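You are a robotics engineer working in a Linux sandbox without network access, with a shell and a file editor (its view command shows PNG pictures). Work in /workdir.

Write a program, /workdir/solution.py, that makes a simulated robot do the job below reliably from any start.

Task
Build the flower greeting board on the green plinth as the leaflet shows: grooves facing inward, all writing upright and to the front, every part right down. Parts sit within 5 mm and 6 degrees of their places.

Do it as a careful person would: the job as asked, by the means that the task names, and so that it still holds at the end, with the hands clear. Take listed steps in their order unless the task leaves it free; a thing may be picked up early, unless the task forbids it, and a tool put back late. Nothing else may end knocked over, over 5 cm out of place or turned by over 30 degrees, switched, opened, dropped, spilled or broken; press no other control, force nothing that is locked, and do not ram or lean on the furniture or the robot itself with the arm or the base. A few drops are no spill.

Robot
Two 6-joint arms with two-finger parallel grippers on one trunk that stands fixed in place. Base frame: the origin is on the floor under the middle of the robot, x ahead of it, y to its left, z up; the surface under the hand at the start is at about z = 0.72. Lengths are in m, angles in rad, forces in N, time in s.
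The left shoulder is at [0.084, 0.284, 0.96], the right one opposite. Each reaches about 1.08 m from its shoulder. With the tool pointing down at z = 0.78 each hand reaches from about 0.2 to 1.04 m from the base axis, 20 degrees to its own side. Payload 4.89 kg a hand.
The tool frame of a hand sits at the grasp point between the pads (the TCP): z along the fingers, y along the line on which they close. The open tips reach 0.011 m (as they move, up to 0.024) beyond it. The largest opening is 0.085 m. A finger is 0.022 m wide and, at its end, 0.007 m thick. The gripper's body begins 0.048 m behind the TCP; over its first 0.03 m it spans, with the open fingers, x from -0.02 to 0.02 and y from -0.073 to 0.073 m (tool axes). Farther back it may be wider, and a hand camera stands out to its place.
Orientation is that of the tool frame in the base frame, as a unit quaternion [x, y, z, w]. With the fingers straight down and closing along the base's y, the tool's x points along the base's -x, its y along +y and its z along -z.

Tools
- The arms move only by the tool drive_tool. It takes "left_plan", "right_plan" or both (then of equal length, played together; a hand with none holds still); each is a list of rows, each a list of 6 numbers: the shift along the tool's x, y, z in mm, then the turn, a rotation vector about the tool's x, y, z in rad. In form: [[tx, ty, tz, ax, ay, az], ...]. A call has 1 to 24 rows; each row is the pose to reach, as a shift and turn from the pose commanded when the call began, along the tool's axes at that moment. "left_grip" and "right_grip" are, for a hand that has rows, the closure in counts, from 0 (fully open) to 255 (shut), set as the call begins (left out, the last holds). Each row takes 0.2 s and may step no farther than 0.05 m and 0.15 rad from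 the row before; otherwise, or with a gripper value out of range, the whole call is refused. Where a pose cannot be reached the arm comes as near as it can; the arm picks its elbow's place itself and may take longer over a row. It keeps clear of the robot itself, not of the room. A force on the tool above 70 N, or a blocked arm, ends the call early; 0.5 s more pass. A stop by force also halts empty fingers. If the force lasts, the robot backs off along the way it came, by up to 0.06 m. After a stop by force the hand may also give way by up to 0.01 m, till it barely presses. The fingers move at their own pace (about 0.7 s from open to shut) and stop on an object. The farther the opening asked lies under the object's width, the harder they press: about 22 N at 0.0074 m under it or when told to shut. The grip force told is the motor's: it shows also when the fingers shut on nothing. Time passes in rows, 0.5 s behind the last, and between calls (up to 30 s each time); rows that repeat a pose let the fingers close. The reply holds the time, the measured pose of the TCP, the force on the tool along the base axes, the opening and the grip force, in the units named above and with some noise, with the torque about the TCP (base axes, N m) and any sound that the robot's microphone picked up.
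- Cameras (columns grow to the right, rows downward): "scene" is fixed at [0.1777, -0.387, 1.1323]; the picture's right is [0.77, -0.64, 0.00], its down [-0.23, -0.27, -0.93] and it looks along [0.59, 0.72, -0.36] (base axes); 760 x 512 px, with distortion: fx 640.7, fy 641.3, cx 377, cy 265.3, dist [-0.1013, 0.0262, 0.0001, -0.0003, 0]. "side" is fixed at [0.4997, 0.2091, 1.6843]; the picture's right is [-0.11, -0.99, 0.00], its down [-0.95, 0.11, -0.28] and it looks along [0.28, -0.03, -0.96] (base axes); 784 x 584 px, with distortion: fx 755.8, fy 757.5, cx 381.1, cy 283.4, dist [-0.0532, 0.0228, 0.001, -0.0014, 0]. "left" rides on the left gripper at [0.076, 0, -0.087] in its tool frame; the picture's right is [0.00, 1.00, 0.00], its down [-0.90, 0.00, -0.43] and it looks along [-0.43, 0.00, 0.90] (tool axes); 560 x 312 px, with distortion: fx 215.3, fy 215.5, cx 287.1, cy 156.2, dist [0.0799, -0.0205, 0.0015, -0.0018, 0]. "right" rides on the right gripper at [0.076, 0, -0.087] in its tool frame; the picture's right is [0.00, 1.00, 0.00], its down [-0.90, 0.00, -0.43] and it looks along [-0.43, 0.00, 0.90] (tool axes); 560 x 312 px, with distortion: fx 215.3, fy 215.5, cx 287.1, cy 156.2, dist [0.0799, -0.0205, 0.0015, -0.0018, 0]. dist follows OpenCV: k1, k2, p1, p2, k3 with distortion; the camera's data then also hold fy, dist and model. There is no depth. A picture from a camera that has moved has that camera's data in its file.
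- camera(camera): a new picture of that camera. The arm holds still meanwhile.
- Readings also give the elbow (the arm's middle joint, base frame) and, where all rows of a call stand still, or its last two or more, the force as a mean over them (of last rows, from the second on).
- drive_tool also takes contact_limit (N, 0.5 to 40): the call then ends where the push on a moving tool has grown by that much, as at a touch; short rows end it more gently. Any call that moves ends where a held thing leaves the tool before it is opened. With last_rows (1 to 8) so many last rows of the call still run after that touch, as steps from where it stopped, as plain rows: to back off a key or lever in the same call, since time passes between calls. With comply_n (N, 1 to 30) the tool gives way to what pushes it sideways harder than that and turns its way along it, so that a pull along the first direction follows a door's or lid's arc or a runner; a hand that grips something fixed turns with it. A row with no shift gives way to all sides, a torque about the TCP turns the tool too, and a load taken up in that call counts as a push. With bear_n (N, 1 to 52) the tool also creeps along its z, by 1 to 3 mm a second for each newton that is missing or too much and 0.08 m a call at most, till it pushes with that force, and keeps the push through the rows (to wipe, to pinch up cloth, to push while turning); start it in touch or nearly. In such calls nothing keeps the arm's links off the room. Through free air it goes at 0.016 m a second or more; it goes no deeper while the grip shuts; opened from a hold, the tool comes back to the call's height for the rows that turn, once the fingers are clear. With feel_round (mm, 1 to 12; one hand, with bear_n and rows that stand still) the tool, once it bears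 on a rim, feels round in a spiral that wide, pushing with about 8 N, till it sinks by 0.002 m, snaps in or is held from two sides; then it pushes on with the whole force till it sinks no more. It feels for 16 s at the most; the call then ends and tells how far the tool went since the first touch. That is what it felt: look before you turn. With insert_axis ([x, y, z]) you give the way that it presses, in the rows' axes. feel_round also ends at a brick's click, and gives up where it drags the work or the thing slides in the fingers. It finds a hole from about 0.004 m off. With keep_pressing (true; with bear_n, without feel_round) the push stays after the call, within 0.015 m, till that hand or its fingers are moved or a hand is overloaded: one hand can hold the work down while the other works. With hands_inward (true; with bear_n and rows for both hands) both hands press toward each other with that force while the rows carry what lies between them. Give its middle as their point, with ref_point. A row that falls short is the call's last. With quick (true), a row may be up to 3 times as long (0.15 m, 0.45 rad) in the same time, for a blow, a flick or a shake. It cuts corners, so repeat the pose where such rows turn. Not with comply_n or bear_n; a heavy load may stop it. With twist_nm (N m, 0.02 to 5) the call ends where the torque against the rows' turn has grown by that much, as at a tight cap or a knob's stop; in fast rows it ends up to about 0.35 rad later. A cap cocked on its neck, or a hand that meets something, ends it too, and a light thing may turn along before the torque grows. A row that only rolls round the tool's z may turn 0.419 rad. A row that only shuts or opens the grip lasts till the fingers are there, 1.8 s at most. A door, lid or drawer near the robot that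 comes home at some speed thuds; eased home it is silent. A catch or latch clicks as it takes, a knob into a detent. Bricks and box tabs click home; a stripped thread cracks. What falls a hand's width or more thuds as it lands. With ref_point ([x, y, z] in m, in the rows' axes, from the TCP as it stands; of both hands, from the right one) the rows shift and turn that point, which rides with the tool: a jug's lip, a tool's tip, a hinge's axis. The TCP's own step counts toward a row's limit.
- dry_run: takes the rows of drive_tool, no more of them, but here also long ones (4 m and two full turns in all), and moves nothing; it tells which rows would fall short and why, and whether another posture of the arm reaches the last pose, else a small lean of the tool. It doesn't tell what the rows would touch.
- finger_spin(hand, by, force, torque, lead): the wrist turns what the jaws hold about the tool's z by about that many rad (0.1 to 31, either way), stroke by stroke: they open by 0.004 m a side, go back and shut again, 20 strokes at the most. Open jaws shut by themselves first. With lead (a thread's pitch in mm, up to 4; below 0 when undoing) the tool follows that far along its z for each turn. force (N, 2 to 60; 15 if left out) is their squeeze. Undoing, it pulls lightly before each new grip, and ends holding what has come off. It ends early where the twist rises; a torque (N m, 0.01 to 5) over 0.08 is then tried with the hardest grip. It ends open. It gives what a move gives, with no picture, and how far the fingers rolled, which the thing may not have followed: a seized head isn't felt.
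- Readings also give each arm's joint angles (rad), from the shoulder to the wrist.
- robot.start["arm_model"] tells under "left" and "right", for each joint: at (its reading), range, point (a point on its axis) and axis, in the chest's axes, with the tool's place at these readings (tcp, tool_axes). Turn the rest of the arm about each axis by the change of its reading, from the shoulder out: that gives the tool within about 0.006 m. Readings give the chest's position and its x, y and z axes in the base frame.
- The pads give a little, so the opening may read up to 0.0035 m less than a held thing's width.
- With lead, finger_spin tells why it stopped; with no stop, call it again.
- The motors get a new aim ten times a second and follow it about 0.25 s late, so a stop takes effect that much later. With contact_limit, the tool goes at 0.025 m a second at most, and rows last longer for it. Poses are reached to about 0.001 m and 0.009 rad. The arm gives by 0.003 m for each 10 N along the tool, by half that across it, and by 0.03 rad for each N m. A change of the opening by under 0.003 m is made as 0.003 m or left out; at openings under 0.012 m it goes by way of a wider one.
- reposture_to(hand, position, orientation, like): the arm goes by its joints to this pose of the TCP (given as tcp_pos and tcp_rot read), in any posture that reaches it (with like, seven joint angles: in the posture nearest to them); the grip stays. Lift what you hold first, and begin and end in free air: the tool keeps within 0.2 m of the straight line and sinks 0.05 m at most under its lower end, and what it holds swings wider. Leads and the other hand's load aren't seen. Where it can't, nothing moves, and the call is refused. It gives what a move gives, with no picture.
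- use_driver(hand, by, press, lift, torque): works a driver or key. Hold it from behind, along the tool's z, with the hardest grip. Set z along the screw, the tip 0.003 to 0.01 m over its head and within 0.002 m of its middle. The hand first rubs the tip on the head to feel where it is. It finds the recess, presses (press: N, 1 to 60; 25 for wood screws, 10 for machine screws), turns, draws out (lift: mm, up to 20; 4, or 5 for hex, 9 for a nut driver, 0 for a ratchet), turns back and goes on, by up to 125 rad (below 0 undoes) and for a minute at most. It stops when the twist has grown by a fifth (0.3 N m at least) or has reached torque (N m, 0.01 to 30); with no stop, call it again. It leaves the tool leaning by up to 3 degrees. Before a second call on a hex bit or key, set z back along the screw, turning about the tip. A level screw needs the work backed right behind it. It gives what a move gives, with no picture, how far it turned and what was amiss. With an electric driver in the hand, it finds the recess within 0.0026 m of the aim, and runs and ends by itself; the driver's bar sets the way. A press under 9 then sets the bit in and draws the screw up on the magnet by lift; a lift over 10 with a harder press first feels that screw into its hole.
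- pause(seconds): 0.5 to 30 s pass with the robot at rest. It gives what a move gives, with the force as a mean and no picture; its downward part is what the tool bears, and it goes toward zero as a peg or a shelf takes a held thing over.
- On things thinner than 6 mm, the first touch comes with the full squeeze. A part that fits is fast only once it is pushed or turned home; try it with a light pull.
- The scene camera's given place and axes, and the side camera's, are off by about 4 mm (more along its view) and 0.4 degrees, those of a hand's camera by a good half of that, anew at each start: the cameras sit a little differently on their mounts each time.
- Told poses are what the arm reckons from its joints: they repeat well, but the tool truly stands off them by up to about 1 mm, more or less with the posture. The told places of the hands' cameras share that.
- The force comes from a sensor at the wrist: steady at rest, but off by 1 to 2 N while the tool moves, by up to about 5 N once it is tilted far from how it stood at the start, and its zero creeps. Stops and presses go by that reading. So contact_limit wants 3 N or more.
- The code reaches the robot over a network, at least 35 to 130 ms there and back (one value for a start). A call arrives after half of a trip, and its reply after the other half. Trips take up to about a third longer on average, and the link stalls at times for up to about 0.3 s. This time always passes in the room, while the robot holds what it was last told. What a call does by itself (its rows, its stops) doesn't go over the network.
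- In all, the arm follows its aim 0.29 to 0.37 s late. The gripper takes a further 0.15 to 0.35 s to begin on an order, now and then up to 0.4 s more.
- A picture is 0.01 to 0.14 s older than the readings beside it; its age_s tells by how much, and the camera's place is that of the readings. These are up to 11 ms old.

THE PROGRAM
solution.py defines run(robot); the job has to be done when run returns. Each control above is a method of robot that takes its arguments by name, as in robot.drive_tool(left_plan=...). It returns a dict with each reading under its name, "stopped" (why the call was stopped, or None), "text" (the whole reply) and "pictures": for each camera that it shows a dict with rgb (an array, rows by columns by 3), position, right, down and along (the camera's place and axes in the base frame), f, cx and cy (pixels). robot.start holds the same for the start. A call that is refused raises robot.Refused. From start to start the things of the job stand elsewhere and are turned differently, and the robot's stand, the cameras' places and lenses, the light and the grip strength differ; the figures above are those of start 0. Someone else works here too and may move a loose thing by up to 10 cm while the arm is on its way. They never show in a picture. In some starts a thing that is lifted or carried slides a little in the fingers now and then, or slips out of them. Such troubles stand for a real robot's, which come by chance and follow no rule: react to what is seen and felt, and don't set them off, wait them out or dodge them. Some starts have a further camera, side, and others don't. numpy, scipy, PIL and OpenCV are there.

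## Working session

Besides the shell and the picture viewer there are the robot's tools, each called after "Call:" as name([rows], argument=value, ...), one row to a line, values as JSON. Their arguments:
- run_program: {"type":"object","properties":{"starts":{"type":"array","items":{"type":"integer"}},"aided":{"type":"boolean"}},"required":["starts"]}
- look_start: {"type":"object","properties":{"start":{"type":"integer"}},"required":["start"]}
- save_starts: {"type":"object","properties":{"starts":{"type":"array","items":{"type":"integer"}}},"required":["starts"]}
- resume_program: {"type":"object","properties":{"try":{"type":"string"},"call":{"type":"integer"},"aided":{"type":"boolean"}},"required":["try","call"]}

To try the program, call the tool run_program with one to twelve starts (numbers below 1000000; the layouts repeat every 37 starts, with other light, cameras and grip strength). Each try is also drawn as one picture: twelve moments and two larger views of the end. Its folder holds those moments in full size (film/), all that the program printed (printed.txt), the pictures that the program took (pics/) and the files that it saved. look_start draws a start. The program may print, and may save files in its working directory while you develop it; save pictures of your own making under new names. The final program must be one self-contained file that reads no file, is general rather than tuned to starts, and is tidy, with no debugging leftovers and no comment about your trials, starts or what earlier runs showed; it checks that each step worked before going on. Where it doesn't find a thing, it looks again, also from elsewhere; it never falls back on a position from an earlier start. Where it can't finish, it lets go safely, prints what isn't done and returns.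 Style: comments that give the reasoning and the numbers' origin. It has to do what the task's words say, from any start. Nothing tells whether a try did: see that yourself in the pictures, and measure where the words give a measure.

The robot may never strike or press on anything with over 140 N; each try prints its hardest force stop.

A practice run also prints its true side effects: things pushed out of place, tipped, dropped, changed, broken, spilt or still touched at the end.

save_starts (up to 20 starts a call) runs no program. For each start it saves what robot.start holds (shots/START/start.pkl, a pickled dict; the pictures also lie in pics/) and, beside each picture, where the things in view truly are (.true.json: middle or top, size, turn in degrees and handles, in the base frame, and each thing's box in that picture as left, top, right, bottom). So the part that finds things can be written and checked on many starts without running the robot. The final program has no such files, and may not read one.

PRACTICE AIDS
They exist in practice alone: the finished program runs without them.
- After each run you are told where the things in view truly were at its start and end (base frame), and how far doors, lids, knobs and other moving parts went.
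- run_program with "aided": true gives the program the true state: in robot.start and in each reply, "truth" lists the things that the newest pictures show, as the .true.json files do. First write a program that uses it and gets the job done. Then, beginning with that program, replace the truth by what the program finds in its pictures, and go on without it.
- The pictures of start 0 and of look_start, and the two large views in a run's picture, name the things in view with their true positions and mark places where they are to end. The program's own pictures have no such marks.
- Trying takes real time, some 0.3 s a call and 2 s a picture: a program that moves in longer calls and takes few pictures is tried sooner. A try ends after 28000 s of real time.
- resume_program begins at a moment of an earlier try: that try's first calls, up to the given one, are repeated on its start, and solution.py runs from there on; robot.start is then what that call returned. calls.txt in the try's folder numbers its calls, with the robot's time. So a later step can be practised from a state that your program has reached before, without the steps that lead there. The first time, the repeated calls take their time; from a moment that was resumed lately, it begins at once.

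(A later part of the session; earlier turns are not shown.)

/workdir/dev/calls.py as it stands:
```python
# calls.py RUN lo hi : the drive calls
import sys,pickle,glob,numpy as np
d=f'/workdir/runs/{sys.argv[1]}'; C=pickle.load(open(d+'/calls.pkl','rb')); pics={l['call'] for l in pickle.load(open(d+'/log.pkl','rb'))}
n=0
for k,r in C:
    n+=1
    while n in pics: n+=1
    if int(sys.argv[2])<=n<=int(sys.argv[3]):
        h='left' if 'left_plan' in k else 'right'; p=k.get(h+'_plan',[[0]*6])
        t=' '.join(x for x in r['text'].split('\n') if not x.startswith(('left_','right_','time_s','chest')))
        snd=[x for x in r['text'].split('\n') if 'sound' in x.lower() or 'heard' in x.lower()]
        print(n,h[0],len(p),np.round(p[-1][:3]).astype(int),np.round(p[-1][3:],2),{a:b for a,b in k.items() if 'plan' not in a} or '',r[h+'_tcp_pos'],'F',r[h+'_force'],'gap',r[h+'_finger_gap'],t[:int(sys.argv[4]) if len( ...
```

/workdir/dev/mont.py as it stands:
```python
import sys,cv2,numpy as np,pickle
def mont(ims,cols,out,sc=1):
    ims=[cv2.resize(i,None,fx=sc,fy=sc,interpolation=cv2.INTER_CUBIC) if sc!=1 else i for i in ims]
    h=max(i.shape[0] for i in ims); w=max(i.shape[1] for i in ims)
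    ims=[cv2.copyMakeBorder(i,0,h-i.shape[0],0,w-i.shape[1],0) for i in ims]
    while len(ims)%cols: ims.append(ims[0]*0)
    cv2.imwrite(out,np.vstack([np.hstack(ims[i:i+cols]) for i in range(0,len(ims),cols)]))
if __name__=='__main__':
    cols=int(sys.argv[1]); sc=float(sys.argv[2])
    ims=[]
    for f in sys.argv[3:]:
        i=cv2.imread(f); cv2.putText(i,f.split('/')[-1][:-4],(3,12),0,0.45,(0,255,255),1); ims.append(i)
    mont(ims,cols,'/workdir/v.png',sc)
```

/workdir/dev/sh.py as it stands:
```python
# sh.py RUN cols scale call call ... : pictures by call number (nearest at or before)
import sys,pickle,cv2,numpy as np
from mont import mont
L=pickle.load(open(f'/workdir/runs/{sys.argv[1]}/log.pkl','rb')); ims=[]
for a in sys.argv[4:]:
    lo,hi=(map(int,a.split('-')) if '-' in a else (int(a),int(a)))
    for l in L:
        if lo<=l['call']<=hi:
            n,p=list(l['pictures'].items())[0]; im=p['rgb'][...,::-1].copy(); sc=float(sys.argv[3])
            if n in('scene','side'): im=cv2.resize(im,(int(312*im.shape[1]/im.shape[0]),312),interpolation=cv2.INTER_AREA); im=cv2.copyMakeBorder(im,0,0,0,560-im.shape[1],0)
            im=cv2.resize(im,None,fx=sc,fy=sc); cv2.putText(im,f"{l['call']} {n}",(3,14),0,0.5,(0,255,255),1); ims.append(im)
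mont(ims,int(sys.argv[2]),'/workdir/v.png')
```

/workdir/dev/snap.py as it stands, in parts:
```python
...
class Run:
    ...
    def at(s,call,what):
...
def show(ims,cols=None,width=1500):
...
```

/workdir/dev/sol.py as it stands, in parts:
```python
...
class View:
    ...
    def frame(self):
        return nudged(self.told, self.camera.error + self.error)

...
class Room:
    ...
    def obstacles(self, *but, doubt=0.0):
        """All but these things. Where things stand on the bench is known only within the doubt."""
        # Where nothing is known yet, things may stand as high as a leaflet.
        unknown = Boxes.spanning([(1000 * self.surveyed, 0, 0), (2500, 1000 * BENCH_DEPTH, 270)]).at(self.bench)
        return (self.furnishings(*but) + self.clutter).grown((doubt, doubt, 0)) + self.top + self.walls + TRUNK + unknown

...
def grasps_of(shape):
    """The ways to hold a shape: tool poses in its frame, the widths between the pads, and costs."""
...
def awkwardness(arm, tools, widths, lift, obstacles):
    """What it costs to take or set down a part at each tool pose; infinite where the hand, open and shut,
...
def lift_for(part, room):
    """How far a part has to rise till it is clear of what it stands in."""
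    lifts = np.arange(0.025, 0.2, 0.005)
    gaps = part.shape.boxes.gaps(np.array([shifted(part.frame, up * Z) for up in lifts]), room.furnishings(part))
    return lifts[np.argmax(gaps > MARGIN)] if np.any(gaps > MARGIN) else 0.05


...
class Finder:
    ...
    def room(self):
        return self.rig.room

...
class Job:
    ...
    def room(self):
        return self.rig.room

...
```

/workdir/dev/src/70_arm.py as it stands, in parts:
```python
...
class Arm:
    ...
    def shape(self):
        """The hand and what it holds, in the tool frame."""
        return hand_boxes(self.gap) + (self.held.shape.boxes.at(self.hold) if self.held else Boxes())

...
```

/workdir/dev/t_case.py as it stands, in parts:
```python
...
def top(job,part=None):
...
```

```bash
cd /workdir/dev; export PYTHONPATH=.:$PYTHONPATH; grep -n "class Thing" -A48 src/40_shapes.py; cat ed.py; cat t_case.py; cat x_debug.py | head -90
```

```text
162:class Thing:
163-    """A part and where it is believed to be."""
164-
165-    def __init__(self, shape, frame):
166-        self.shape, self.frame = shape, frame
167-        self.sides_known = len(shape.likeness) == 1
168-        self.shown = {}  # set by fit(): the outline's tally under each view's name
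169-
170-    @property
171-    def middle(self):
172-        return apply(self.frame, self.shape.middle)
173-
174-    @property
175-    def boxes(self):
176-        return self.shape.boxes.at(self.frame)
177-
178-    @property
179-    def upright(self):
180-        return self.frame[2, 2] > 0.98
181-
182-    @property
183-    def points(self):
184-        return apply(self.frame, self.shape.patches[::5, :3])
185-
186-    def match(self):
187-        """The share of its outline that the views show. A short piece matches by chance more easily,
188-        so each view is charged a few points."""
189-        found, due, *_ = np.transpose(list(self.shown.values()))
190-        return found.sum() / (due.sum() + 8 + np.minimum(due, 3).sum())
191-
192-    def belied_by(self, views, share=0.3):
193-        """Whether these views show less than that share of its outline, or of its ends."""
194-        found, due, ends_found, ends_due = np.sum([self.shown[view.name] for view in views], axis=0)
195-        return found < share * due - 4 or ends_found < 0.15 * ends_due - 2
def sub(f,*pairs):
    p='/workdir/dev/src/'+f+'.py' if '/' not in f else f; s=open(p).read()
    for a,b in zip(pairs[::2],pairs[1::2]):
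        assert s.count(a)==1,(f,s.count(a),a[:70]); s=s.replace(a,b)
    open(p,'w').write(s)
def between(f,start,end,new):
    p='/workdir/dev/src/'+f+'.py'; s=open(p).read(); a=s.index(start); b=s.index(end,a+1) if end else len(s)
    open(p,'w').write(s[:a]+new+s[b:])
"""t_case.py SEED N STEPS : draws the landing of a t_sim drop case from above"""
import sys
from t_sim import *
import cv2
def case(seed,n,steps):
    rng=np.random.default_rng(seed+n); s=int(rng.integers(37)); k=int(rng.choice(steps))
    with contextlib.redirect_stdout(io.StringIO()): job=setup(s)
    job.room.clutter=S.Boxes.spanning([(765,120,0),(950,250,100)]).at(job.room.bench)
    st=job.steps[k]; part=st.part; stub(job)
    if s in(23,29,35): job.make_room(); job.log.clear()
    job.leeway=0; job.make_room=lambda:None
    for d in job.steps[:k]:
        job.done.append(d)
        if d.part not in job.room.things: job.room.things.append(d.part)
    job.seat_built_parts()
    a,b=part.middle,(job.plinth.frame@st.seat)[:3,3]; others=job.room.furnishings(part)+job.room.clutter; sh=part.shape
    for _ in range(2000):
        R=S.turn(S.Z,rng.uniform(-np.pi,np.pi) if sh in(S.POST,S.POSY,S.CARD) else np.arctan2(*part.frame[1::-1,0])+rng.normal(0,.3)+np.pi*rng.integers(2))@sh.rests[rng.integers(2 if sh is S.POSY else 1,min(len(sh.rests),3) if sh is not S.POSY else len(sh.rests))]
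        p=a+(b-a)*rng.random()**2+rng.normal(0,.04,3); f=S.pose(p-R@sh.middle,R); f[2,3]=.72-(sh.corners@R[2]).min()
        if sh.boxes.gaps(f[None],others)[0]>0 and S.apply(S.inverse(job.room.bench),p)[:2].min()>.02: break
    part.frame=f
    return job,st
def top(job,part=None):
    im=np.full((620,800,3),255,np.uint8); B=S.inverse(job.room.bench)
    def px(p): q=S.apply(B,p); return np.c_[100+q[:,0]*1000,590-q[:,1]*1000].astype(np.int32)
    def boxes(b,c):
        for f,h in zip(b.frames,b.halves):
            pts=S.apply(f,np.array([[x,y,z] for x in(-1,1) for y in(-1,1) for z in(-1,1)])*h)
            cv2.polylines(im,[cv2.convexHull(px(pts))],True,c,1)
    boxes(job.room.top+job.room.walls,(150,150,150)); boxes(job.room.blocks+job.room.clutter,(0,100,200))
    for t in job.room.things: boxes(t.boxes,(255,0,0) if t is part else (0,0,0))
    return im
if __name__=='__main__':
    ims=[]
    for n in eval(sys.argv[2]):
        job,st=case(int(sys.argv[1]),n,eval(sys.argv[3])); ims.append(top(job,st.part))
        print(n,'bench',job.room.bench[:3,3],np.degrees(np.arctan2(*job.room.bench[1::-1,0])),'part',st.part.middle,'pushes',len(list(S.pushes(job.rig,st.part))))
    cv2.imwrite('/workdir/v.png',cv2.resize(np.hstack(ims),None,fx=.65,fy=.65,interpolation=cv2.INTER_AREA))
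import traceback,io,os
_run=run; DBG=[]; SPY=[None]; JOB=[None]; SNAPS=[]; _mod=Job.__module__
def NOW(): return len(CALLS)+len(LOG)
def D(*a):
    DBG.append('%4d %4.0fs '%(NOW(),SPY[0].last.get('time_s',0))+' '.join(str(x) for x in a))
    with open('debug.txt','a') as f: f.write(DBG[-1]+'\n')
def _r(x,k=1000,n=1): return '['+' '.join('%.*f'%(n,v*k) for v in np.ravel(x))+']'
_SH=[PLINTH,POST,RED_PANEL,BLUE_PANEL,CARD,CROWN,POSY,LEAFLET]
class _P(pickle.Pickler):
    def persistent_id(s,o):
        if isinstance(o,View): return ('view',o.src)
        if isinstance(o,Shape) and o in _SH: return ('shape',o.name)
        if isinstance(o,Spy): return ('robot',0)
        if isinstance(o,np.ndarray) and o.ndim==3 and o.shape[2]==3 and o.shape[0]>100: return ('robot',1)
        if isinstance(o,type) and o.__module__==_mod: return ('class',o.__name__)
def snap(name,*a):
    if JOB[0] is None: return
    f=io.BytesIO(); _P(f).dump((JOB[0],[x for x in a if not callable(x)],{sh.name:(sh.marks,sh.slides) for sh in _SH})); SNAPS.append((NOW(),name,f.getvalue()))
VIEWS=[]
_vi=View.__init__
def _vinit(s,camera,picture,boxes):
    _vi(s,camera,picture,boxes); s.src=len(VIEWS)
    VIEWS.append((camera.name,len(LOG)-1,boxes.frames,boxes.halves,camera.gain.copy(),s.name))
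View.__init__=_vinit
def terr(thing):
    key={'plinth':'plinth','red panel':'red lett','blue panel':'blue lett','post':'post','crown':'crown','posy':'posy','name card':'card'}.get(thing.shape.name)
    for l in LOG[::-1][:4]:
        T=[t for t in l.get('truth',[]) if key and key in t['name']]
        if T:
            t=min(T,key=lambda t:np.linalg.norm(thing.middle-t['centre'])); R=thing.frame[:3,:3]
            yaw=(np.degrees(np.arctan2(R[1,0],R[0,0]))-t['yaw']+180)%360-180
            return 'err%s yaw %.1f tilt %.1f/%s'%(_r(thing.middle-t['centre']),yaw,np.degrees(np.arccos(np.clip(R[2,2],-1,1))),t.get('tilt',''))
    return 'at'+_r(thing.middle,1000,0)+' tilt %.1f'%np.degrees(np.arccos(np.clip(thing.frame[2,2],-1,1)))
def per(t): return ' '.join('%s%d/%d'%((v[0] if isinstance(v,tuple) else v.camera.name)[:2],a,b) for v,(a,b,*_) in t.shown.items() if b>0)+' e%d/%d'%tuple(np.sum(list(t.shown.values()),0)[2:])
def wrapm(cls,name,after,before=None,sn=False):
    f=getattr(cls,name)
    def g(s,*a,**k):
        if sn: snap(name,*a)
        c=before(s,*a) if before else None
        try: r=f(s,*a,**k)
        except Exception as t:
            if not hasattr(t,'told'): t.told=1; D(' !',name,t if isinstance(t,Trouble) else 'BUG '+traceback.format_exc()[-700:])
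            raise
        after(s,r,c,*a,**k); return r
    setattr(cls,name,g)
def _tag(t): SPY[0].tag=t
_no=lambda *a,**k:None
wrapm(Job,'__init__',lambda s,*a:JOB.__setitem__(0,s))
wrapm(Finder,'survey',lambda s,r,c,things:D('survey',[(t.shape.name[:4],'%.2f'%t.match()) for t in s.room.things],len(s.room.clutter.frames),'cpu %.0f'%time.process_time()),lambda s,*a:_tag('bench'))
wrapm(Finder,'overview',lambda s,r,c,*a:(snap('overview',r),D(' overview',len(r))))
wrapm(Finder,'recognise',lambda s,r,c,t,v:D(' recognise',t.shape.name,r,'%.2f'%t.match(),per(t),terr(t)),sn=True)
wrapm(Finder,'find',lambda s,r,c,t,**k:D(' found',t.shape.name,t.sides_known,len(r),terr(t)),lambda s,t,*a:_tag('find '+t.shape.name))
wrapm(Job,'calibrate',lambda s,r,c:D('calibrated',[(n,_r(c.error)) for n,c in s.rig.cameras.items() if n in HANDS],'%.2f'%s.plinth.match(),terr(s.plinth)),sn=True)
wrapm(Job,'attempt',lambda s,r,c,st:D('DONE',st.name,terr(st.part),'cpu %.0f'%time.process_time()),lambda s,st:D('STEP',st.name),sn=True)
wrapm(Job,'close_on',lambda s,r,c,arm,part,g,w:D(' closed',arm.name,'gap %.1f'%(arm.gap*1e3),'tcp',_r(g[:3,3],1000,0),'z',_r(g[:3,2],1,2),'look',per(part)[-40:],terr(part)),lambda s,*a:_tag('held'),sn=True)
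wrapm(Job,'gauge',lambda s,r,c,arm,v,f:D(' gauge','%.2f'%arm.held.match(),per(arm.held),'slid',_r(difference(c,arm.hold),1000,0),terr(arm.held),'| pl %.2f'%s.plinth.match(),per(s.plinth).split()[-1]),lambda s,arm,*a:arm.hold,sn=True)
wrapm(Job,'hand_over',lambda s,r,c,g,st:D(' handed',g.name,'->',r.name),sn=True)
wrapm(Job,'set_down',lambda s,r,c,g:D(' set down'),sn=True)
wrapm(Job,'measure_posts',lambda s,r,c:D(' posts',[_r(apply(l,.173*Z)[:2]) for l,_ in s.leans],[terr(t.part)[:20] for t in s.steps[:2]],'pl %.2f'%s.plinth.match()),sn=True); wrapm(Job,'check_board',_no,sn=True); wrapm(Job,'lift',_no); wrapm(Job,'pick',lambda s,r,c,*a:r or D(' ! NO PICK'),sn=True); wrapm(Job,'set_in',_no,sn=True); wrapm(Job,'withdraw',_no,sn=True)
wrapm(Job,'push_plinth',lambda s,r,c,w,f:D(' pushed',_r(difference(w[0],w[-1])),'got',_r(difference(w[0],s.plinth.frame))),sn=True); wrapm(Job,'make_room',_no,sn=True); wrapm(Job,'review',lambda s,r,c:D('review',[x.name for x in r]),sn=True)
wrapm(Job,'nudge',lambda s,r,c,p:D(' NUDGED',_r(p.middle-c)),lambda s,p:p.middle,sn=True); wrapm(Finder,'tell_sides',_no,sn=True); wrapm(Finder,'read_print',_no,sn=True)
def _sits(s,r,c,st,v):
    p=PROBE[0]; D(' sits',st.name,r,'%.2f'%p.match(),per(p),_r(difference(s.plinth.frame@st.seat,PROBE[1])),SC[0])
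PROBE=[None,None]; SC=[None]; INS=[0]
def _fwb(s,r,c,b,*a):
    if b: PROBE[:]=b[0][0],b[0][0].frame
wrapm(Job,'fit_with_board',_fwb); wrapm(Job,'sits',_sits,lambda s,*a:SC.__setitem__(0,None),sn=True)
_ts=side_scores
def side_scores(t,v,b):
    r=_ts(t,v,b); SC[0]=_r(r[0],1,2)+_r((inverse(t.frame@t.shape.likeness[r[0].argmax()])@r[1][r[0].argmax()])[[0,2],3],1000,0)
    if t is not PROBE[0]: D('  sides',t.shape.name,SC[0])
    return r
def _drv(s,r,c,arm,poses,*a,**k):
    if k.get('touch') and r: D('  felt',k['touch'],'short',_r(arm.tool[:3,3]-poses[-1][:3,3]),'F',SPY[0].last[arm.name+'_force'])
wrapm(Rig,'drive',_drv); wrapm(Rig,'feel_down',lambda s,r,c,arm:D('  FEEL',_r(arm.tool[:3,3]-c),SPY[0].last['stopped']),lambda s,arm:arm.tool[:3,3].copy())
def run(robot):
    DBG.clear(); SNAPS.clear(); VIEWS.clear(); JOB[0]=None; SPY[0]=spy=Spy(robot,side=globals().get("SIDE",True))
    try: _run(spy)
    except Exception: print(traceback.format_exc()[-900:]); D(traceback.format_exc())
    D('END cpu %.0f'%time.process_time(),'rss',__import__('resource').getrusage(0).ru_maxrss//1000); snap('end'); spy.save(); pickle.dump((SNAPS,VIEWS,spy.start),open('snaps.pkl','wb'))
```

```bash
cd /workdir/dev; awk '$1>=415 && $1<=700' ../runs/039_start155/debug.txt | grep -E "found name card|nudge|!|closed|INJ|DONE|push" | cut -c1-170
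```

```text
 417  901s  found name card True 4 err[0.1 0.4 1.0] yaw -0.4 tilt 0.4/0
 425  916s  closed left gap 64.0 tcp [0 -4 41] z [0.00 0.38 -0.92] look /33 le33/33 sc14/14 ri0/1 le29/33 e55/70 err[0.5 0.3 1.1] yaw -0.1 tilt 0.8/0
 427  924s   INJECTED drop name card [638 -103 810]
 427  924s  ! drive the name card slipped out of the left hand
 441  954s  found name card False 3 err[1.5 0.3 0.8] yaw 0.0 tilt 61.9/62
 441  954s  ! NO PICK
 447  985s  ! attempt no hand could take the name card where it was
 456 1008s  found name card False 3 err[1.5 0.2 0.8] yaw 179.8 tilt 117.6/62
 456 1008s  ! NO PICK
 456 1008s  ! attempt no hand could take the name card where it was
 462 1029s  found name card False 3 err[1.5 0.3 0.6] yaw 179.9 tilt 117.1/62
 462 1029s  ! NO PICK
 471 1072s  ! attempt no hand could take the name card where it was
 482 1106s  found name card False 3 err[1.5 1.2 0.7] yaw 179.9 tilt 117.5/62
 482 1106s  ! NO PICK
 488 1137s  ! attempt no hand could take the name card where it was
 509 1184s  found name card False 3 err[1.5 0.5 0.7] yaw 179.8 tilt 117.4/62
 509 1184s  ! NO PICK
 515 1210s  ! attempt no hand could take the name card where it was
 522 1226s  found name card False 3 err[1.5 -0.1 0.7] yaw -0.2 tilt 63.0/62
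 522 1226s  ! NO PICK
 529 1258s  ! attempt no hand could take the name card where it was
 536 1274s  found name card False 3 err[1.8 0.2 0.7] yaw 179.9 tilt 116.6/62
 536 1274s  ! NO PICK
 542 1303s  ! attempt no hand could take the name card where it was
 550 1324s  found name card False 3 err[1.6 0.3 0.6] yaw 179.6 tilt 117.1/62
 550 1324s  ! NO PICK
 557 1358s  ! attempt no hand could take the name card where it was
 580 1408s  found name card False 3 err[0.7 0.2 0.7] yaw -179.9 tilt 117.0/62
 580 1408s  ! NO PICK
 587 1439s  ! attempt no hand could take the name card where it was
 597 1464s  found name card False 3 err[1.7 0.4 0.8] yaw 180.0 tilt 116.8/62
 597 1464s  ! NO PICK
 603 1492s  ! attempt no hand could take the name card where it was
 610 1507s  found name card False 3 err[1.7 -0.2 0.8] yaw -180.0 tilt 116.7/62
 610 1507s  ! NO PICK
 617 1537s  ! attempt no hand could take the name card where it was
 638 1583s  found name card False 3 err[1.2 0.6 0.6] yaw -0.2 tilt 62.8/62
 638 1583s  ! NO PICK
 645 1619s  ! attempt no hand could take the name card where it was
 656 1647s  found name card False 3 err[1.3 0.6 0.9] yaw 0.2 tilt 65.0/65
 664 1672s  closed left gap 64.0 tcp [0 15 37] z [0.00 -0.92 -0.38] look 5 le40/40 sc22/22 ri17/17 le41/42 e37/41 err[1.1 0.2 0.4] yaw 0.1 tilt 65.0/65
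 682 1715s  closed right gap 3.0 tcp [-9 0 5] z [0.87 0.00 0.50] look le33/38 ri24/33 ri12/25 e0/0 err[1.0 -0.0 0.1] yaw -0.0 tilt 49.6/50
 694 1749s  closed left gap 64.0 tcp [0 -10 45] z [0.00 0.26 -0.97] look ri4/11 le5/14 le25/32 e0/2 err[1.3 1.0 0.6] yaw -0.1 tilt 28.0/28
```

```bash
cd /workdir/dev; export PYTHONPATH=.:$PYTHONPATH; awk '$1>=438 && $1<=490' ../runs/039_start155/debug.txt | cut -c1-170; python sh.py 039_start155 3 0.9 433-441; python calls.py 039_start155 441 472 70 | cut -c1-200
```

```text
 441  954s  recognise name card True 0.85 ri34/35 ri37/37 le34/34 e38/41 err[1.5 0.3 0.6] yaw -180.0 tilt 61.9/62
 441  954s   sides name card [-0.31 -0.00 -0.35 -0.00][0 0]
 441  954s  found name card False 3 err[1.5 0.3 0.8] yaw 0.0 tilt 61.9/62
 441  954s  ! NO PICK
 447  985s  NUDGED [-0.9 20.2 0.0]
 447  985s  ! attempt no hand could take the name card where it was
 449  992s STEP name card
 456 1008s  recognise name card True 0.82 le35/36 le28/30 le33/34 e14/19 err[1.5 0.2 0.6] yaw -0.2 tilt 117.6/62
 456 1008s   sides name card [-0.20 -0.00 -0.20 -0.00][-0 0]
 456 1008s  found name card False 3 err[1.5 0.2 0.8] yaw 179.8 tilt 117.6/62
 456 1008s  ! NO PICK
 456 1008s  NUDGED [0.0 0.0 0.0]
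 456 1008s  ! attempt no hand could take the name card where it was
 456 1008s STEP name card
 462 1029s  recognise name card True 0.83 le33/35 le28/28 le35/35 e30/34 err[1.5 0.3 0.5] yaw 179.9 tilt 117.1/62
 462 1029s   sides name card [-0.00 -0.34 -0.00 -0.35][0 0]
 462 1029s  found name card False 3 err[1.5 0.3 0.6] yaw 179.9 tilt 117.1/62
 462 1029s  ! NO PICK
 471 1072s  NUDGED [-0.2 -78.8 0.0]
 471 1072s  ! attempt no hand could take the name card where it was
 474 1082s STEP name card
 482 1106s  recognise name card True 0.79 le31/34 le29/31 le19/19 e18/22 err[1.5 1.2 0.7] yaw -0.1 tilt 117.5/62
 482 1106s   sides name card [-0.24 -0.00 -0.24 -0.00][0 0]
 482 1106s  found name card False 3 err[1.5 1.2 0.7] yaw 179.9 tilt 117.5/62
 482 1106s  ! NO PICK
 488 1137s  NUDGED [-0.9 39.5 0.0]
 488 1137s  ! attempt no hand could take the name card where it was
 490 1143s STEP name card
442 l 22 [-61  27  41] [ 0.1  -0.74 -2.47]  [0.636, -0.1804, 0.7973] F [-0.7, -0.8, -0.8] gap 0.054 left joints allow a turn about the tool's z of: [4.363, -1.571] 
443 l 6 [0 0 0] [0. 0. 0.] {'left_grip': 255} [0.636, -0.1803, 0.7973] F [-0.6, -0.4, -1.1] gap 0.0 left joints allow a turn about the tool's z of: [4.363, -1.571] 
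444 l 16 [-7 21 22] [ 0.  0. -0.] {'contact_limit': 4} [0.6359, -0.1802, 0.7666] F [-0.1, -0.7, -0.2] gap 0.0 left joints allow a turn about the tool's z of: [4.363, -1.571] 
445 l 15 [-6 17 18] [ 0.  0. -0.] {'contact_limit': 4} [0.6356, -0.1801, 0.7422] F [-0.5, -1.2, 1.8] gap 0.0 left joints allow a turn about the tool's z of: [4.363, -1.571] 
446 l 10 [-11  10 -14] [ 0. -0. -0.] {'contact_limit': 10} [0.6348, -0.1603, 0.7425] F [-2.5, -1.6, 0.4] gap 0.0 left joints allow a turn about the tool's z of: [4.363, -1.571] 
447 l 10 [ 14 -35 -33] [-0.  0.  0.] {'contact_limit': 10} [0.6355, -0.1645, 0.792] F [-0.5, -0.7, -1.1] gap 0.0 left joints allow a turn about the tool's z of: [4.363, -1.571] 
448 l 15 [ 14 -40 -42] [-0.  0. -0.] {'contact_limit': 5} [0.6353, -0.1642, 0.852] F [-0.4, -0.4, -1.1] gap 0.0 left joints allow a turn about the tool's z of: [4.363, -1.571] 
449 l 6 [0 0 0] [0. 0. 0.] {'left_grip': 0} [0.6354, -0.1641, 0.8519] F [-0.5, -0.8, -0.8] gap 0.0851 left joints allow a turn about the tool's z of: [4.363, -1.571] 
450 r 6 [120  -2 -99] [-0. -0. -0.]  [0.4468, -0.2562, 1.1402] F [-0.7, 0.2, -0.5] gap 0.0851 right joints allow a turn about the tool's z of: [3.316, -2.618] 
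451 l 13 [-49  63 -19] [-0.8  -1.02 -0.24]  [0.6362, -0.0918, 0.8126] F [0.0, -0.2, 0.0] gap 0.0851 left joints allow a turn about the tool's z of: [4.887, -1.047] 
453 l 15 [-11  14   8] [ 0.92 -0.    1.27]  [0.6283, -0.0738, 0.8116] F [-0.5, -1.0, -0.4] gap 0.0851 left joints allow a turn about the tool's z of: [3.142, -2.793] 
455 l 12 [-7 13  5] [0.69 0.01 0.96]  [0.6416, -0.0652, 0.8126] F [0.1, -0.8, -0.2] gap 0.0851 left joints allow a turn about the tool's z of: [1.745, -4.189] 
457 l 4 [-25   4  19] [0.   0.24 0.  ]  [0.6454, -0.0968, 0.8118] F [-0.1, -0.1, -0.2] gap 0.0851 left joints allow a turn about the tool's z of: [1.92, -4.014] 
459 l 15 [  6 -14  -2] [-0.76 -0.19 -1.38]  [0.6317, -0.0901, 0.8111] F [-0.4, -0.2, -0.1] gap 0.0851 left joints allow a turn about the tool's z of: [3.491, -2.443] 
461 l 15 [-11 -14   8] [-0.92  0.   -1.27]  [0.6452, -0.1048, 0.8108] F [0.3, 0.1, 0.4] gap 0.0851 left joints allow a turn about the tool's z of: [5.411, -0.698] 
463 l 17 [-40 -13  45] [1.03 0.1  1.87]  [0.6583, -0.0464, 0.7968] F [-0.6, -0.6, -0.5] gap 0.0851 left joints allow a turn about the tool's z of: [2.967, -3.142] 
464 l 16 [  1 -18 -13] [0.27 0.11 1.86]  [0.644, -0.0583, 0.8076] F [0.2, 0.5, -0.1] gap 0.0851 left joints allow a turn about the tool's z of: [1.047, -4.887] 
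465 l 16 [ 48 -68   0] [0.85 0.28 1.04]  [0.6386, 0.0243, 0.7983] F [-0.6, -0.2, -0.1] gap 0.0851 left joints allow a turn about the tool's z of: [0.175, -5.76] 
466 l 6 [0 0 0] [0. 0. 0.] {'left_grip': 255} [0.6386, 0.0242, 0.7982] F [-0.6, -0.6, 0.1] gap 0.0 left joints allow a turn about the tool's z of: [0.175, -5.76] 
467 l 16 [ 1 22 22] [-0. -0. -0.] {'contact_limit': 4} [0.6381, 0.0244, 0.7668] F [-0.3, 0.1, 0.5] gap 0.0 left joints allow a turn about the tool's z of: [0.175, -5.76] 
468 l 15 [ 1 18 18] [-0. -0. -0.] {'contact_limit': 4} [0.6379, 0.0243, 0.741] F [-0.6, -0.2, 0.3] gap 0.0 left joints allow a turn about the tool's z of: [0.175, -5.76] 
469 l 12 [ 14  26 -27] [-0.  0. -0.] {'contact_limit': 10} [0.6381, -0.0158, 0.7426] F [0.9, -0.1, 2.7] gap 0.0 left joints allow a turn about the tool's z of: [0.349, -5.76] 
470 l 12 [ 14  26 -27] [-0.  0. -0.] {'contact_limit': 10} [0.6379, -0.0545, 0.7434] F [-2.0, 4.8, 5.0] gap 0.0 left joints allow a turn about the tool's z of: [0.349, -5.585] 
471 l 10 [ -3 -37 -33] [-0.  0. -0.] {'contact_limit': 10} [0.6382, -0.051, 0.7924] F [-0.1, -0.4, -0.2] gap 0.0 left joints allow a turn about the tool's z of: [0.349, -5.585] 
472 l 14 [ -2 -42 -43] [-0. -0.  0.] {'contact_limit': 5} [0.638, -0.0511, 0.8523] F [-0.4, -0.3, -0.2] gap 0.0 left joints allow a turn about the tool's z of: [0.349, -5.585] 
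```

View /workdir/v.png

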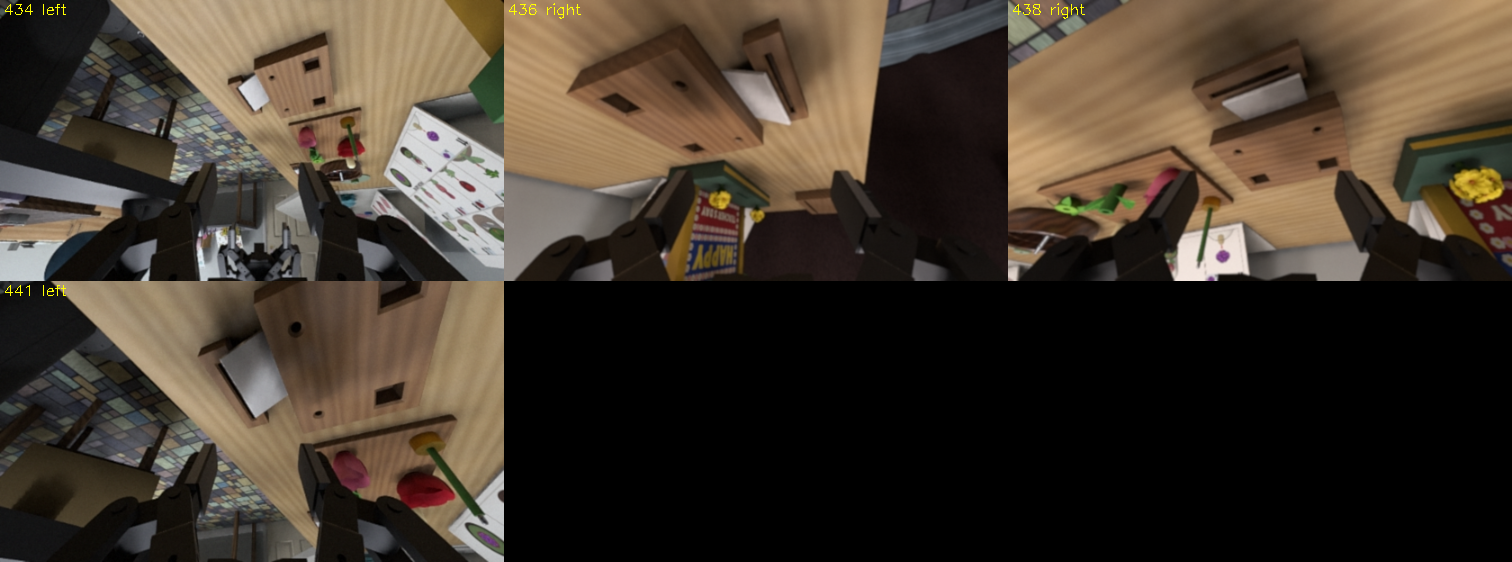

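```bash
cd /workdir/dev; export PYTHONPATH=.:$PYTHONPATH; sed -n 1,60p src/80_grasp.py; cat t_pick.py; python t_pick.py 039_start155 441
```

```text
# ---------------------------------------------------------------------------------------- grasping

BACK_OFF = 0.05  # the hand comes to a part, and leaves it, along a straight line this long
HALF_ROLL = pose(axes=turn(Z, np.pi))  # leaves the fingers where they are
# How far the finger tips reach past a grip's point, with a cost: shallow grips are for lying parts.
DEPTHS = ((0.014, 0), (0.007, 0.5), (0.001, 1.5))


def opening_for(width):
    """7 mm of play on each side: enough for the measuring error and the sway of a part in its block."""
    return min(width + 0.014, FULL_GAP)


def drawn_back(tools, by=BACK_OFF):
    return tools @ pose(-by * Z)


def alike(grasps, grasp, leniency=1):
    """Which of the grasps are within about 12 degrees and 20 mm of this one, times the leniency."""
    change = grasps - grasp
    return ((np.linalg.norm(change[..., :3, :3], axis=(-2, -1)) < 0.3 * leniency)
            & (np.linalg.norm(change[..., :3, 3], axis=-1) < 0.02 * leniency))


@functools.cache
def grasps_of(shape):
    """The ways to hold a shape: tool poses in its frame, the widths between the pads, and costs."""
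    tools, widths, costs = [], [], []
    angles = np.linspace(0, 2 * np.pi, 96 if shape is CARD else 48, endpoint=False)  # the card's place is tightest
    for (point, axis, width, cost), (depth, shallow), flip, angle in itertools.product(
            shape.grips, DEPTHS, (1, -1), angles):
        along = turn(axis, angle) @ np.roll(axis, 1)
        place = np.array(point) / 1000 + (depth - tip_reach(width / 1000)) * along
        tools.append(pose(place, np.c_[np.cross(flip * axis, along), flip * axis, along]))
        widths.append(width / 1000)
        costs.append(cost + shallow)
    tools, widths, costs = np.array(tools), np.array(widths), np.array(costs)
    fits = np.zeros(len(tools), bool)
    for width in set(widths):  # the part must reach 2 mm in between the pads, and stay clear of palm and camera
        among, pads = tools[widths == width], Boxes([pose((tip_reach(width) - 0.019) * Z)], [(0.007, 0.04, 0.019)])
        fits[widths == width] = ((pads.gaps(among, shape.boxes) < -0.002)
                                 & (hand_boxes(width + 0.008).gaps(among, shape.boxes) > 0.003))
    return tools[fits], widths[fits], costs[fits]


def awkwardness(arm, tools, widths, lift, obstacles):
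    """What it costs to take or set down a part at each tool pose; infinite where the hand, open and shut,
    drawn back and lifted, is not free and in reach. A leaning hand and a tight place cost more."""
    costs, widths = np.full(tools.shape[:-2], np.inf), np.broadcast_to(widths, tools.shape[:-2])
    for width in np.unique(widths):
        left = (widths == width) & (tools[..., 2, 2] < 0.05)
        tight, opening = np.zeros(left.shape), opening_for(width)
        for gap, back, up in ((width, 0, 0), (opening, 0, 0), (opening, BACK_OFF, 0), (width, 0, lift),
                              (opening, BACK_OFF / 2, 0), (width, 0, lift / 3), (width, 0, 2 * lift / 3)):
            if left.any():
                poses = pose(up * Z) @ drawn_back(tools[left], back)
                good, gaps = arm.clearance(poses, hand_boxes(gap), obstacles, links_need=0.01)
                tight[left] += 0.25 * ramp(gaps, 0.015, 0)
from snap import *
import time
def diag(job,step):
    rig,part=job.rig,step.part; lift=S.lift_for(part,job.room); print('lift',lift,'at',S.apply(S.inverse(job.room.bench),part.middle)*1e3, 'up',part.frame[2,:3])
    tools,widths,own=S.grasps_of(part.shape); grasps=part.shape.symmetry[:,None]@tools
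    for arm in rig.arms:
        pl=job.placing_costs(arm,step)
        for nm,ob in (('all',job.room.obstacles(part,doubt=S.DOUBT)),('noclutter',job.room.furnishings(part).grown((.002,.002,0))+job.room.top),('top',job.room.top)):
            c=S.awkwardness(arm,part.frame@grasps,widths,lift,ob); f=np.isfinite(c)
            print(arm.name,nm,'pickable',f.sum(),'widths',set(np.broadcast_to(widths,c.shape)[f].round(3).tolist()),'placeable',np.isfinite(pl.min(0)).sum(),'both',(f&np.isfinite(pl.min(0))).sum())
if __name__=='__main__':
    R=Run(sys.argv[1]); job,args=R.at(int(sys.argv[2]),'pick'); diag(job,args[0])
    ims=[]
    for v in args[1][:2]:
        v.rgb; im=cv2.resize(bgr(v),None,fx=1.3,fy=1.3); wire(v,job.room.furnishings(),im,1.3); wire(v,job.room.clutter,im,1.3,(255,0,255)); ims.append(im[::-1,::-1])
    show(ims)
lift 0.045000000000000005 at [587.7   88.49  10.76] up [-0.    0.88  0.47]
left all pickable 0 widths set() placeable 86 both 0
left noclutter pickable 0 widths set() placeable 86 both 0
left top pickable 286 widths {0.064} placeable 86 both 3
right all pickable 0 widths set() placeable 144 both 0
right noclutter pickable 0 widths set() placeable 144 both 0
right top pickable 317 widths {0.064} placeable 144 both 3
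```

```bash
cd /workdir/dev; awk '($1>=80 && $1<=195)||($1>=335 && $1<=505)' ../runs/039_start156/debug.txt | grep -E "found (post|red)|NUDG|NO PICK|closed|INJ|DONE|slipped" | cut -c1-150
```

```text
  85  216s  found post True 3 err[1.4 0.4 0.0] yaw 0.4 tilt 90.0/90
  85  216s  ! NO PICK
 105  275s  NUDGED [-15.0 12.4 0.0]
 116  308s  found post True 4 err[1.3 0.1 0.4] yaw 0.4 tilt 89.9/90
 116  308s  ! NO PICK
 136  367s  NUDGED [-26.6 75.7 0.0]
 143  384s  found post True 3 err[1.7 0.2 0.1] yaw 0.3 tilt 90.0/90
 143  384s  ! NO PICK
 163  446s  NUDGED [-35.8 104.3 0.0]
 170  463s  found post True 3 err[1.5 -0.4 0.1] yaw 0.2 tilt 90.0/90
 170  463s  ! NO PICK
 190  522s  NUDGED [-31.3 8.1 0.0]
 343  879s  found red panel True 3 err[1.1 0.4 2.0] yaw 0.3 tilt 58.0/59
 343  879s  ! NO PICK
 366  957s  NUDGED [17.4 149.2 0.0]
 387 1001s  found red panel True 3 err[1.2 -0.0 2.8] yaw -0.4 tilt 86.8/90
 387 1001s  ! NO PICK
 406 1066s  NUDGED [17.9 49.7 0.0]
 424 1113s  found red panel True 3 err[1.4 0.4 0.5] yaw 0.4 tilt 90.0/90
 424 1113s  ! NO PICK
 438 1175s  NUDGED [17.6 34.6 0.0]
 455 1213s  found red panel True 3 err[1.3 -0.2 0.6] yaw 0.3 tilt 90.0/90
 455 1213s  ! NO PICK
 468 1260s  NUDGED [-10.3 -0.3 0.0]
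 485 1298s  found red panel True 3 err[0.8 -0.0 0.6] yaw -0.5 tilt 90.0/90
 485 1298s  ! NO PICK
 498 1345s  NUDGED [18.0 -36.4 0.0]
```

```bash
cd /workdir/dev; export PYTHONPATH=.:$PYTHONPATH; cat > t_bold.py <<'EOF'
from snap import *
from t_case import top
ims=[]
for name,call in (('039_start155',441),('039_start155',462),('039_start155',509),('039_start156',85),('039_start156',116),('039_start156',143),('039_start156',170),('039_start156',343),('039_start156',387),('039_start156',424),('039_start156',455),('039_start156',485),('039_start154',301)):
    R=Run(name); job,args=R.at(call,'pick'); step=args[0]; part=step.part; lift=S.lift_for(part,job.room)
    tools,widths,own=S.grasps_of(part.shape); grasps=part.shape.symmetry[:,None]@tools
    print(name,call,part.shape.name,[[int(np.isfinite(S.awkwardness(arm,part.frame@grasps,widths,lift,job.room.obstacles(part,doubt=d))).sum()) for arm in job.rig.arms] for d in (.002,0,-.001,-.002,-.003)])
    if call in(441,85,170,387,455,301): ims.append(cv2.resize(top(job,part),None,fx=.62,fy=.62,interpolation=cv2.INTER_AREA))
show(ims)
EOF
python t_bold.py; sed -n 1,120p src/70_arm.py
```

```text
039_start155 441 name card [[0, 0], [0, 0], [16, 22], [36, 42], [56, 62]]
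039_start155 462 name card [[0, 0], [0, 0], [16, 16], [32, 32], [44, 44]]
039_start155 509 name card [[0, 0], [0, 0], [16, 16], [32, 32], [44, 44]]
039_start156 85 post [[0, 0], [0, 0], [0, 0], [0, 0], [0, 0]]
039_start156 116 post [[0, 0], [0, 0], [0, 0], [0, 0], [0, 0]]
039_start156 143 post [[0, 0], [0, 0], [0, 0], [0, 0], [0, 0]]
039_start156 170 post [[0, 0], [0, 0], [0, 0], [0, 0], [0, 0]]
039_start156 343 red panel [[0, 0], [0, 0], [0, 0], [0, 0], [0, 0]]
039_start156 387 red panel [[0, 0], [0, 0], [0, 0], [0, 0], [0, 0]]
039_start156 424 red panel [[0, 0], [0, 0], [0, 0], [0, 0], [0, 0]]
039_start156 455 red panel [[0, 0], [0, 0], [0, 0], [2, 0], [4, 0]]
039_start156 485 red panel [[0, 0], [0, 0], [0, 0], [0, 0], [2, 0]]
039_start154 301 blue panel [[0, 0], [0, 0], [2, 0], [2, 0], [2, 0]]


# ---------------------------------------------------------------------------------------- the arms

MARGIN = 0.015  # kept from everything on free ways: the model is good to about 5 mm, and rows cut corners


def pointing_down(heading, pitch=0.0):
    """Tool axes with the camera looking toward the heading; a pitch leans the fingers that way too."""
    return turn(Z, heading) @ np.diag([-1.0, 1, -1]) @ turn(Y, -pitch)


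def line(first, second, shift=0.012, swing=0.05):
    """Poses at most so far apart on the straight way, both ends included."""
    length, angle = apart(first, second)
    return between(first, second, np.linspace(0, 1, 2 + int(max(length / shift, angle / swing))))


def lines(poses, *steps):
    return np.concatenate([line(a, b, *steps) for a, b in zip(poses, poses[1:])])


def carrying_toll(room, shape, frames):
    """What a metre costs with a part at these frames. It should travel over the bench and low, in case it
    falls, but above the 62 mm of the loose parts, which someone may have moved."""
    places = apply(inverse(room.bench), frames[:, :3] @ np.r_[shape.middle, 1])
    lowest = (shape.corners @ frames[:, 2, :3].T).min(0) + frames[:, 2, 3] - BENCH_Z
    return 1 + 8 * np.maximum(lowest - 0.08, 0) + 3 * ramp(lowest, 0.075, 0.05) + 6 * ramp(places[:, :2].min(1), 0.08, 0)


class Arm:
    """One arm: its readings, its shape, and the ways that it can take."""

    def __init__(self, name, start):
        self.name, self.linkage = name, Linkage(start["arm_model"][name], start["chest position"])
        self.column = Boxes([pose(self.linkage.base - 0.04 * Z)], [(0.075, 0.075, 0.125)])
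        self.held = None  # the thing in the fingers
        self.random = np.random.default_rng(3)
        self.read(start)

    @property
    def hold(self):
        """The held thing's pose in the tool frame."""
        return inverse(self.tool) @ self.held.frame if self.held else None

    def read(self, reply):
        hold = self.hold
        self.tool = pose(reply[self.name + "_tcp_pos"], Rotation.from_quat(reply[self.name + "_tcp_rot"]).as_matrix())
        self.gap = float(np.clip(reply[self.name + "_finger_gap"], 0, FULL_GAP))
        if self.held:
            self.held.frame = self.tool @ hold

    @property
    def shape(self):
        """The hand and what it holds, in the tool frame."""
        return hand_boxes(self.gap) + (self.held.shape.boxes.at(self.hold) if self.held else Boxes())

    def links(self, tool):
        """A box round each link, from the shoulder out."""
        balls, boxes = iter(self.linkage.solve(tool[None])[2][0]), Boxes()
        for _, _, count, radius in Linkage.LINKS:
            first, *_, last = itertools.islice(balls, count)
            along = unit(last - first)
            across = unit(np.cross(along, (0.01, 0.02, 1)))
            boxes += Boxes([pose((first + last) / 2, np.c_[across, np.cross(along, across), along])],
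                           [(radius, radius, np.linalg.norm(last - first) / 2 + 0.7 * radius)])
        return boxes

    def sweep(self, tools):
        """The room that the whole arm takes at these poses."""
        shape = self.shape  # the controller wants some 0.02 m more round the links than they measure
        return sum((self.links(tool).grown(0.02) + shape.at(tool) for tool in tools), self.column.grown(0.02))

    def clearance(self, tools, shape, obstacles, links_need=0.0):
        """For each pose: whether it is in reach, and how far the arm stays off the obstacles and itself."""
        good, _, balls = self.linkage.solve(tools)
        gaps = shape.gaps(tools, obstacles + self.column)
        for part in (slice(2, 17), slice(17, None)):  # the long links, then the wrist; the shoulder stays put
            nearby = obstacles.near(balls[:, part], 0.1)
            gaps = np.minimum(gaps, (nearby.distance(balls[:, part]) - Linkage.RADII[part]).min(1) - links_need)
        own = (balls[:, :17] - tools[:, None, :3, 3]) @ tools[:, :3, :3]
        return good, np.minimum(gaps, (shape.distance(own) - Linkage.RADII[:17]).min(1) - 0.01)

    def free(self, tools, shape, obstacles, margin=MARGIN):
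        result = self.linkage.solve(tools)[0]
        if result.any():
            result[result] = self.clearance(tools[result], shape, obstacles)[1] > margin
        return result

    def stations(self, start, goal, count):
        """Poses that a way may lead through: above and behind both ends, and at random round about."""
        random = self.random
        poses = [shifted(end, Z * up - back * end[:3, 2]) for end in (start, goal)
                 for up, back in ((0.03, 0), (0.06, 0), (0.1, 0), (0.15, 0), (0.22, 0), (0, 0.06), (0.05, 0.12))]
        for middle in between(start, goal, random.random(count)):
            if random.random() < 0.6:
                middle[:3, :3] = pointing_down(random.uniform(-np.pi, np.pi), random.normal(0, 0.25))
            inward = random.uniform(0, 0.4) * (self.linkage.base - middle[:3, 3]) * (1, 1, 0)
            poses.append(shifted(middle, inward * random.integers(2) + random.normal(0, 0.06, 3) + 0.08 * Z))
        return np.array(poses)

    def route(self, start, goal, shape, obstacles, toll=None):
        """The cheapest free chain of straight moves, or None. Moves are checked only once they are wanted."""
        ends = np.array([start, goal])
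        reachable, own_gaps = self.clearance(ends, shape, obstacles)

        def passable(first, second):
            poses = line(first, second)
            good, gaps = self.clearance(poses, shape, obstacles)
            # Close to an end that is itself tight, it is enough not to come closer.
            off = np.linalg.norm(poses[:, None, :3, 3] - ends[:, :3, 3], axis=-1)
            needed = np.where(off < 0.12, np.minimum(own_gaps - 0.001, MARGIN), MARGIN).min(1)
            return np.all((good | (off[:, 0] < 0.06) & ~reachable[0]) & (gaps > needed))

        for count in (60, 300) if reachable[1] and own_gaps[1] > 0 else ():
            nodes = self.stations(start, goal, count)
            nodes = np.r_[ends, nodes[self.free(nodes, shape, obstacles)]]
            quaternions = Rotation.from_matrix(nodes[:, :3, :3]).as_quat()
            angles = 2 * np.arccos(np.minimum(abs(quaternions @ quaternions.T), 1))
            lengths = np.linalg.norm(nodes[:, None, :3, 3] - nodes[:, :3, 3], axis=-1)
```

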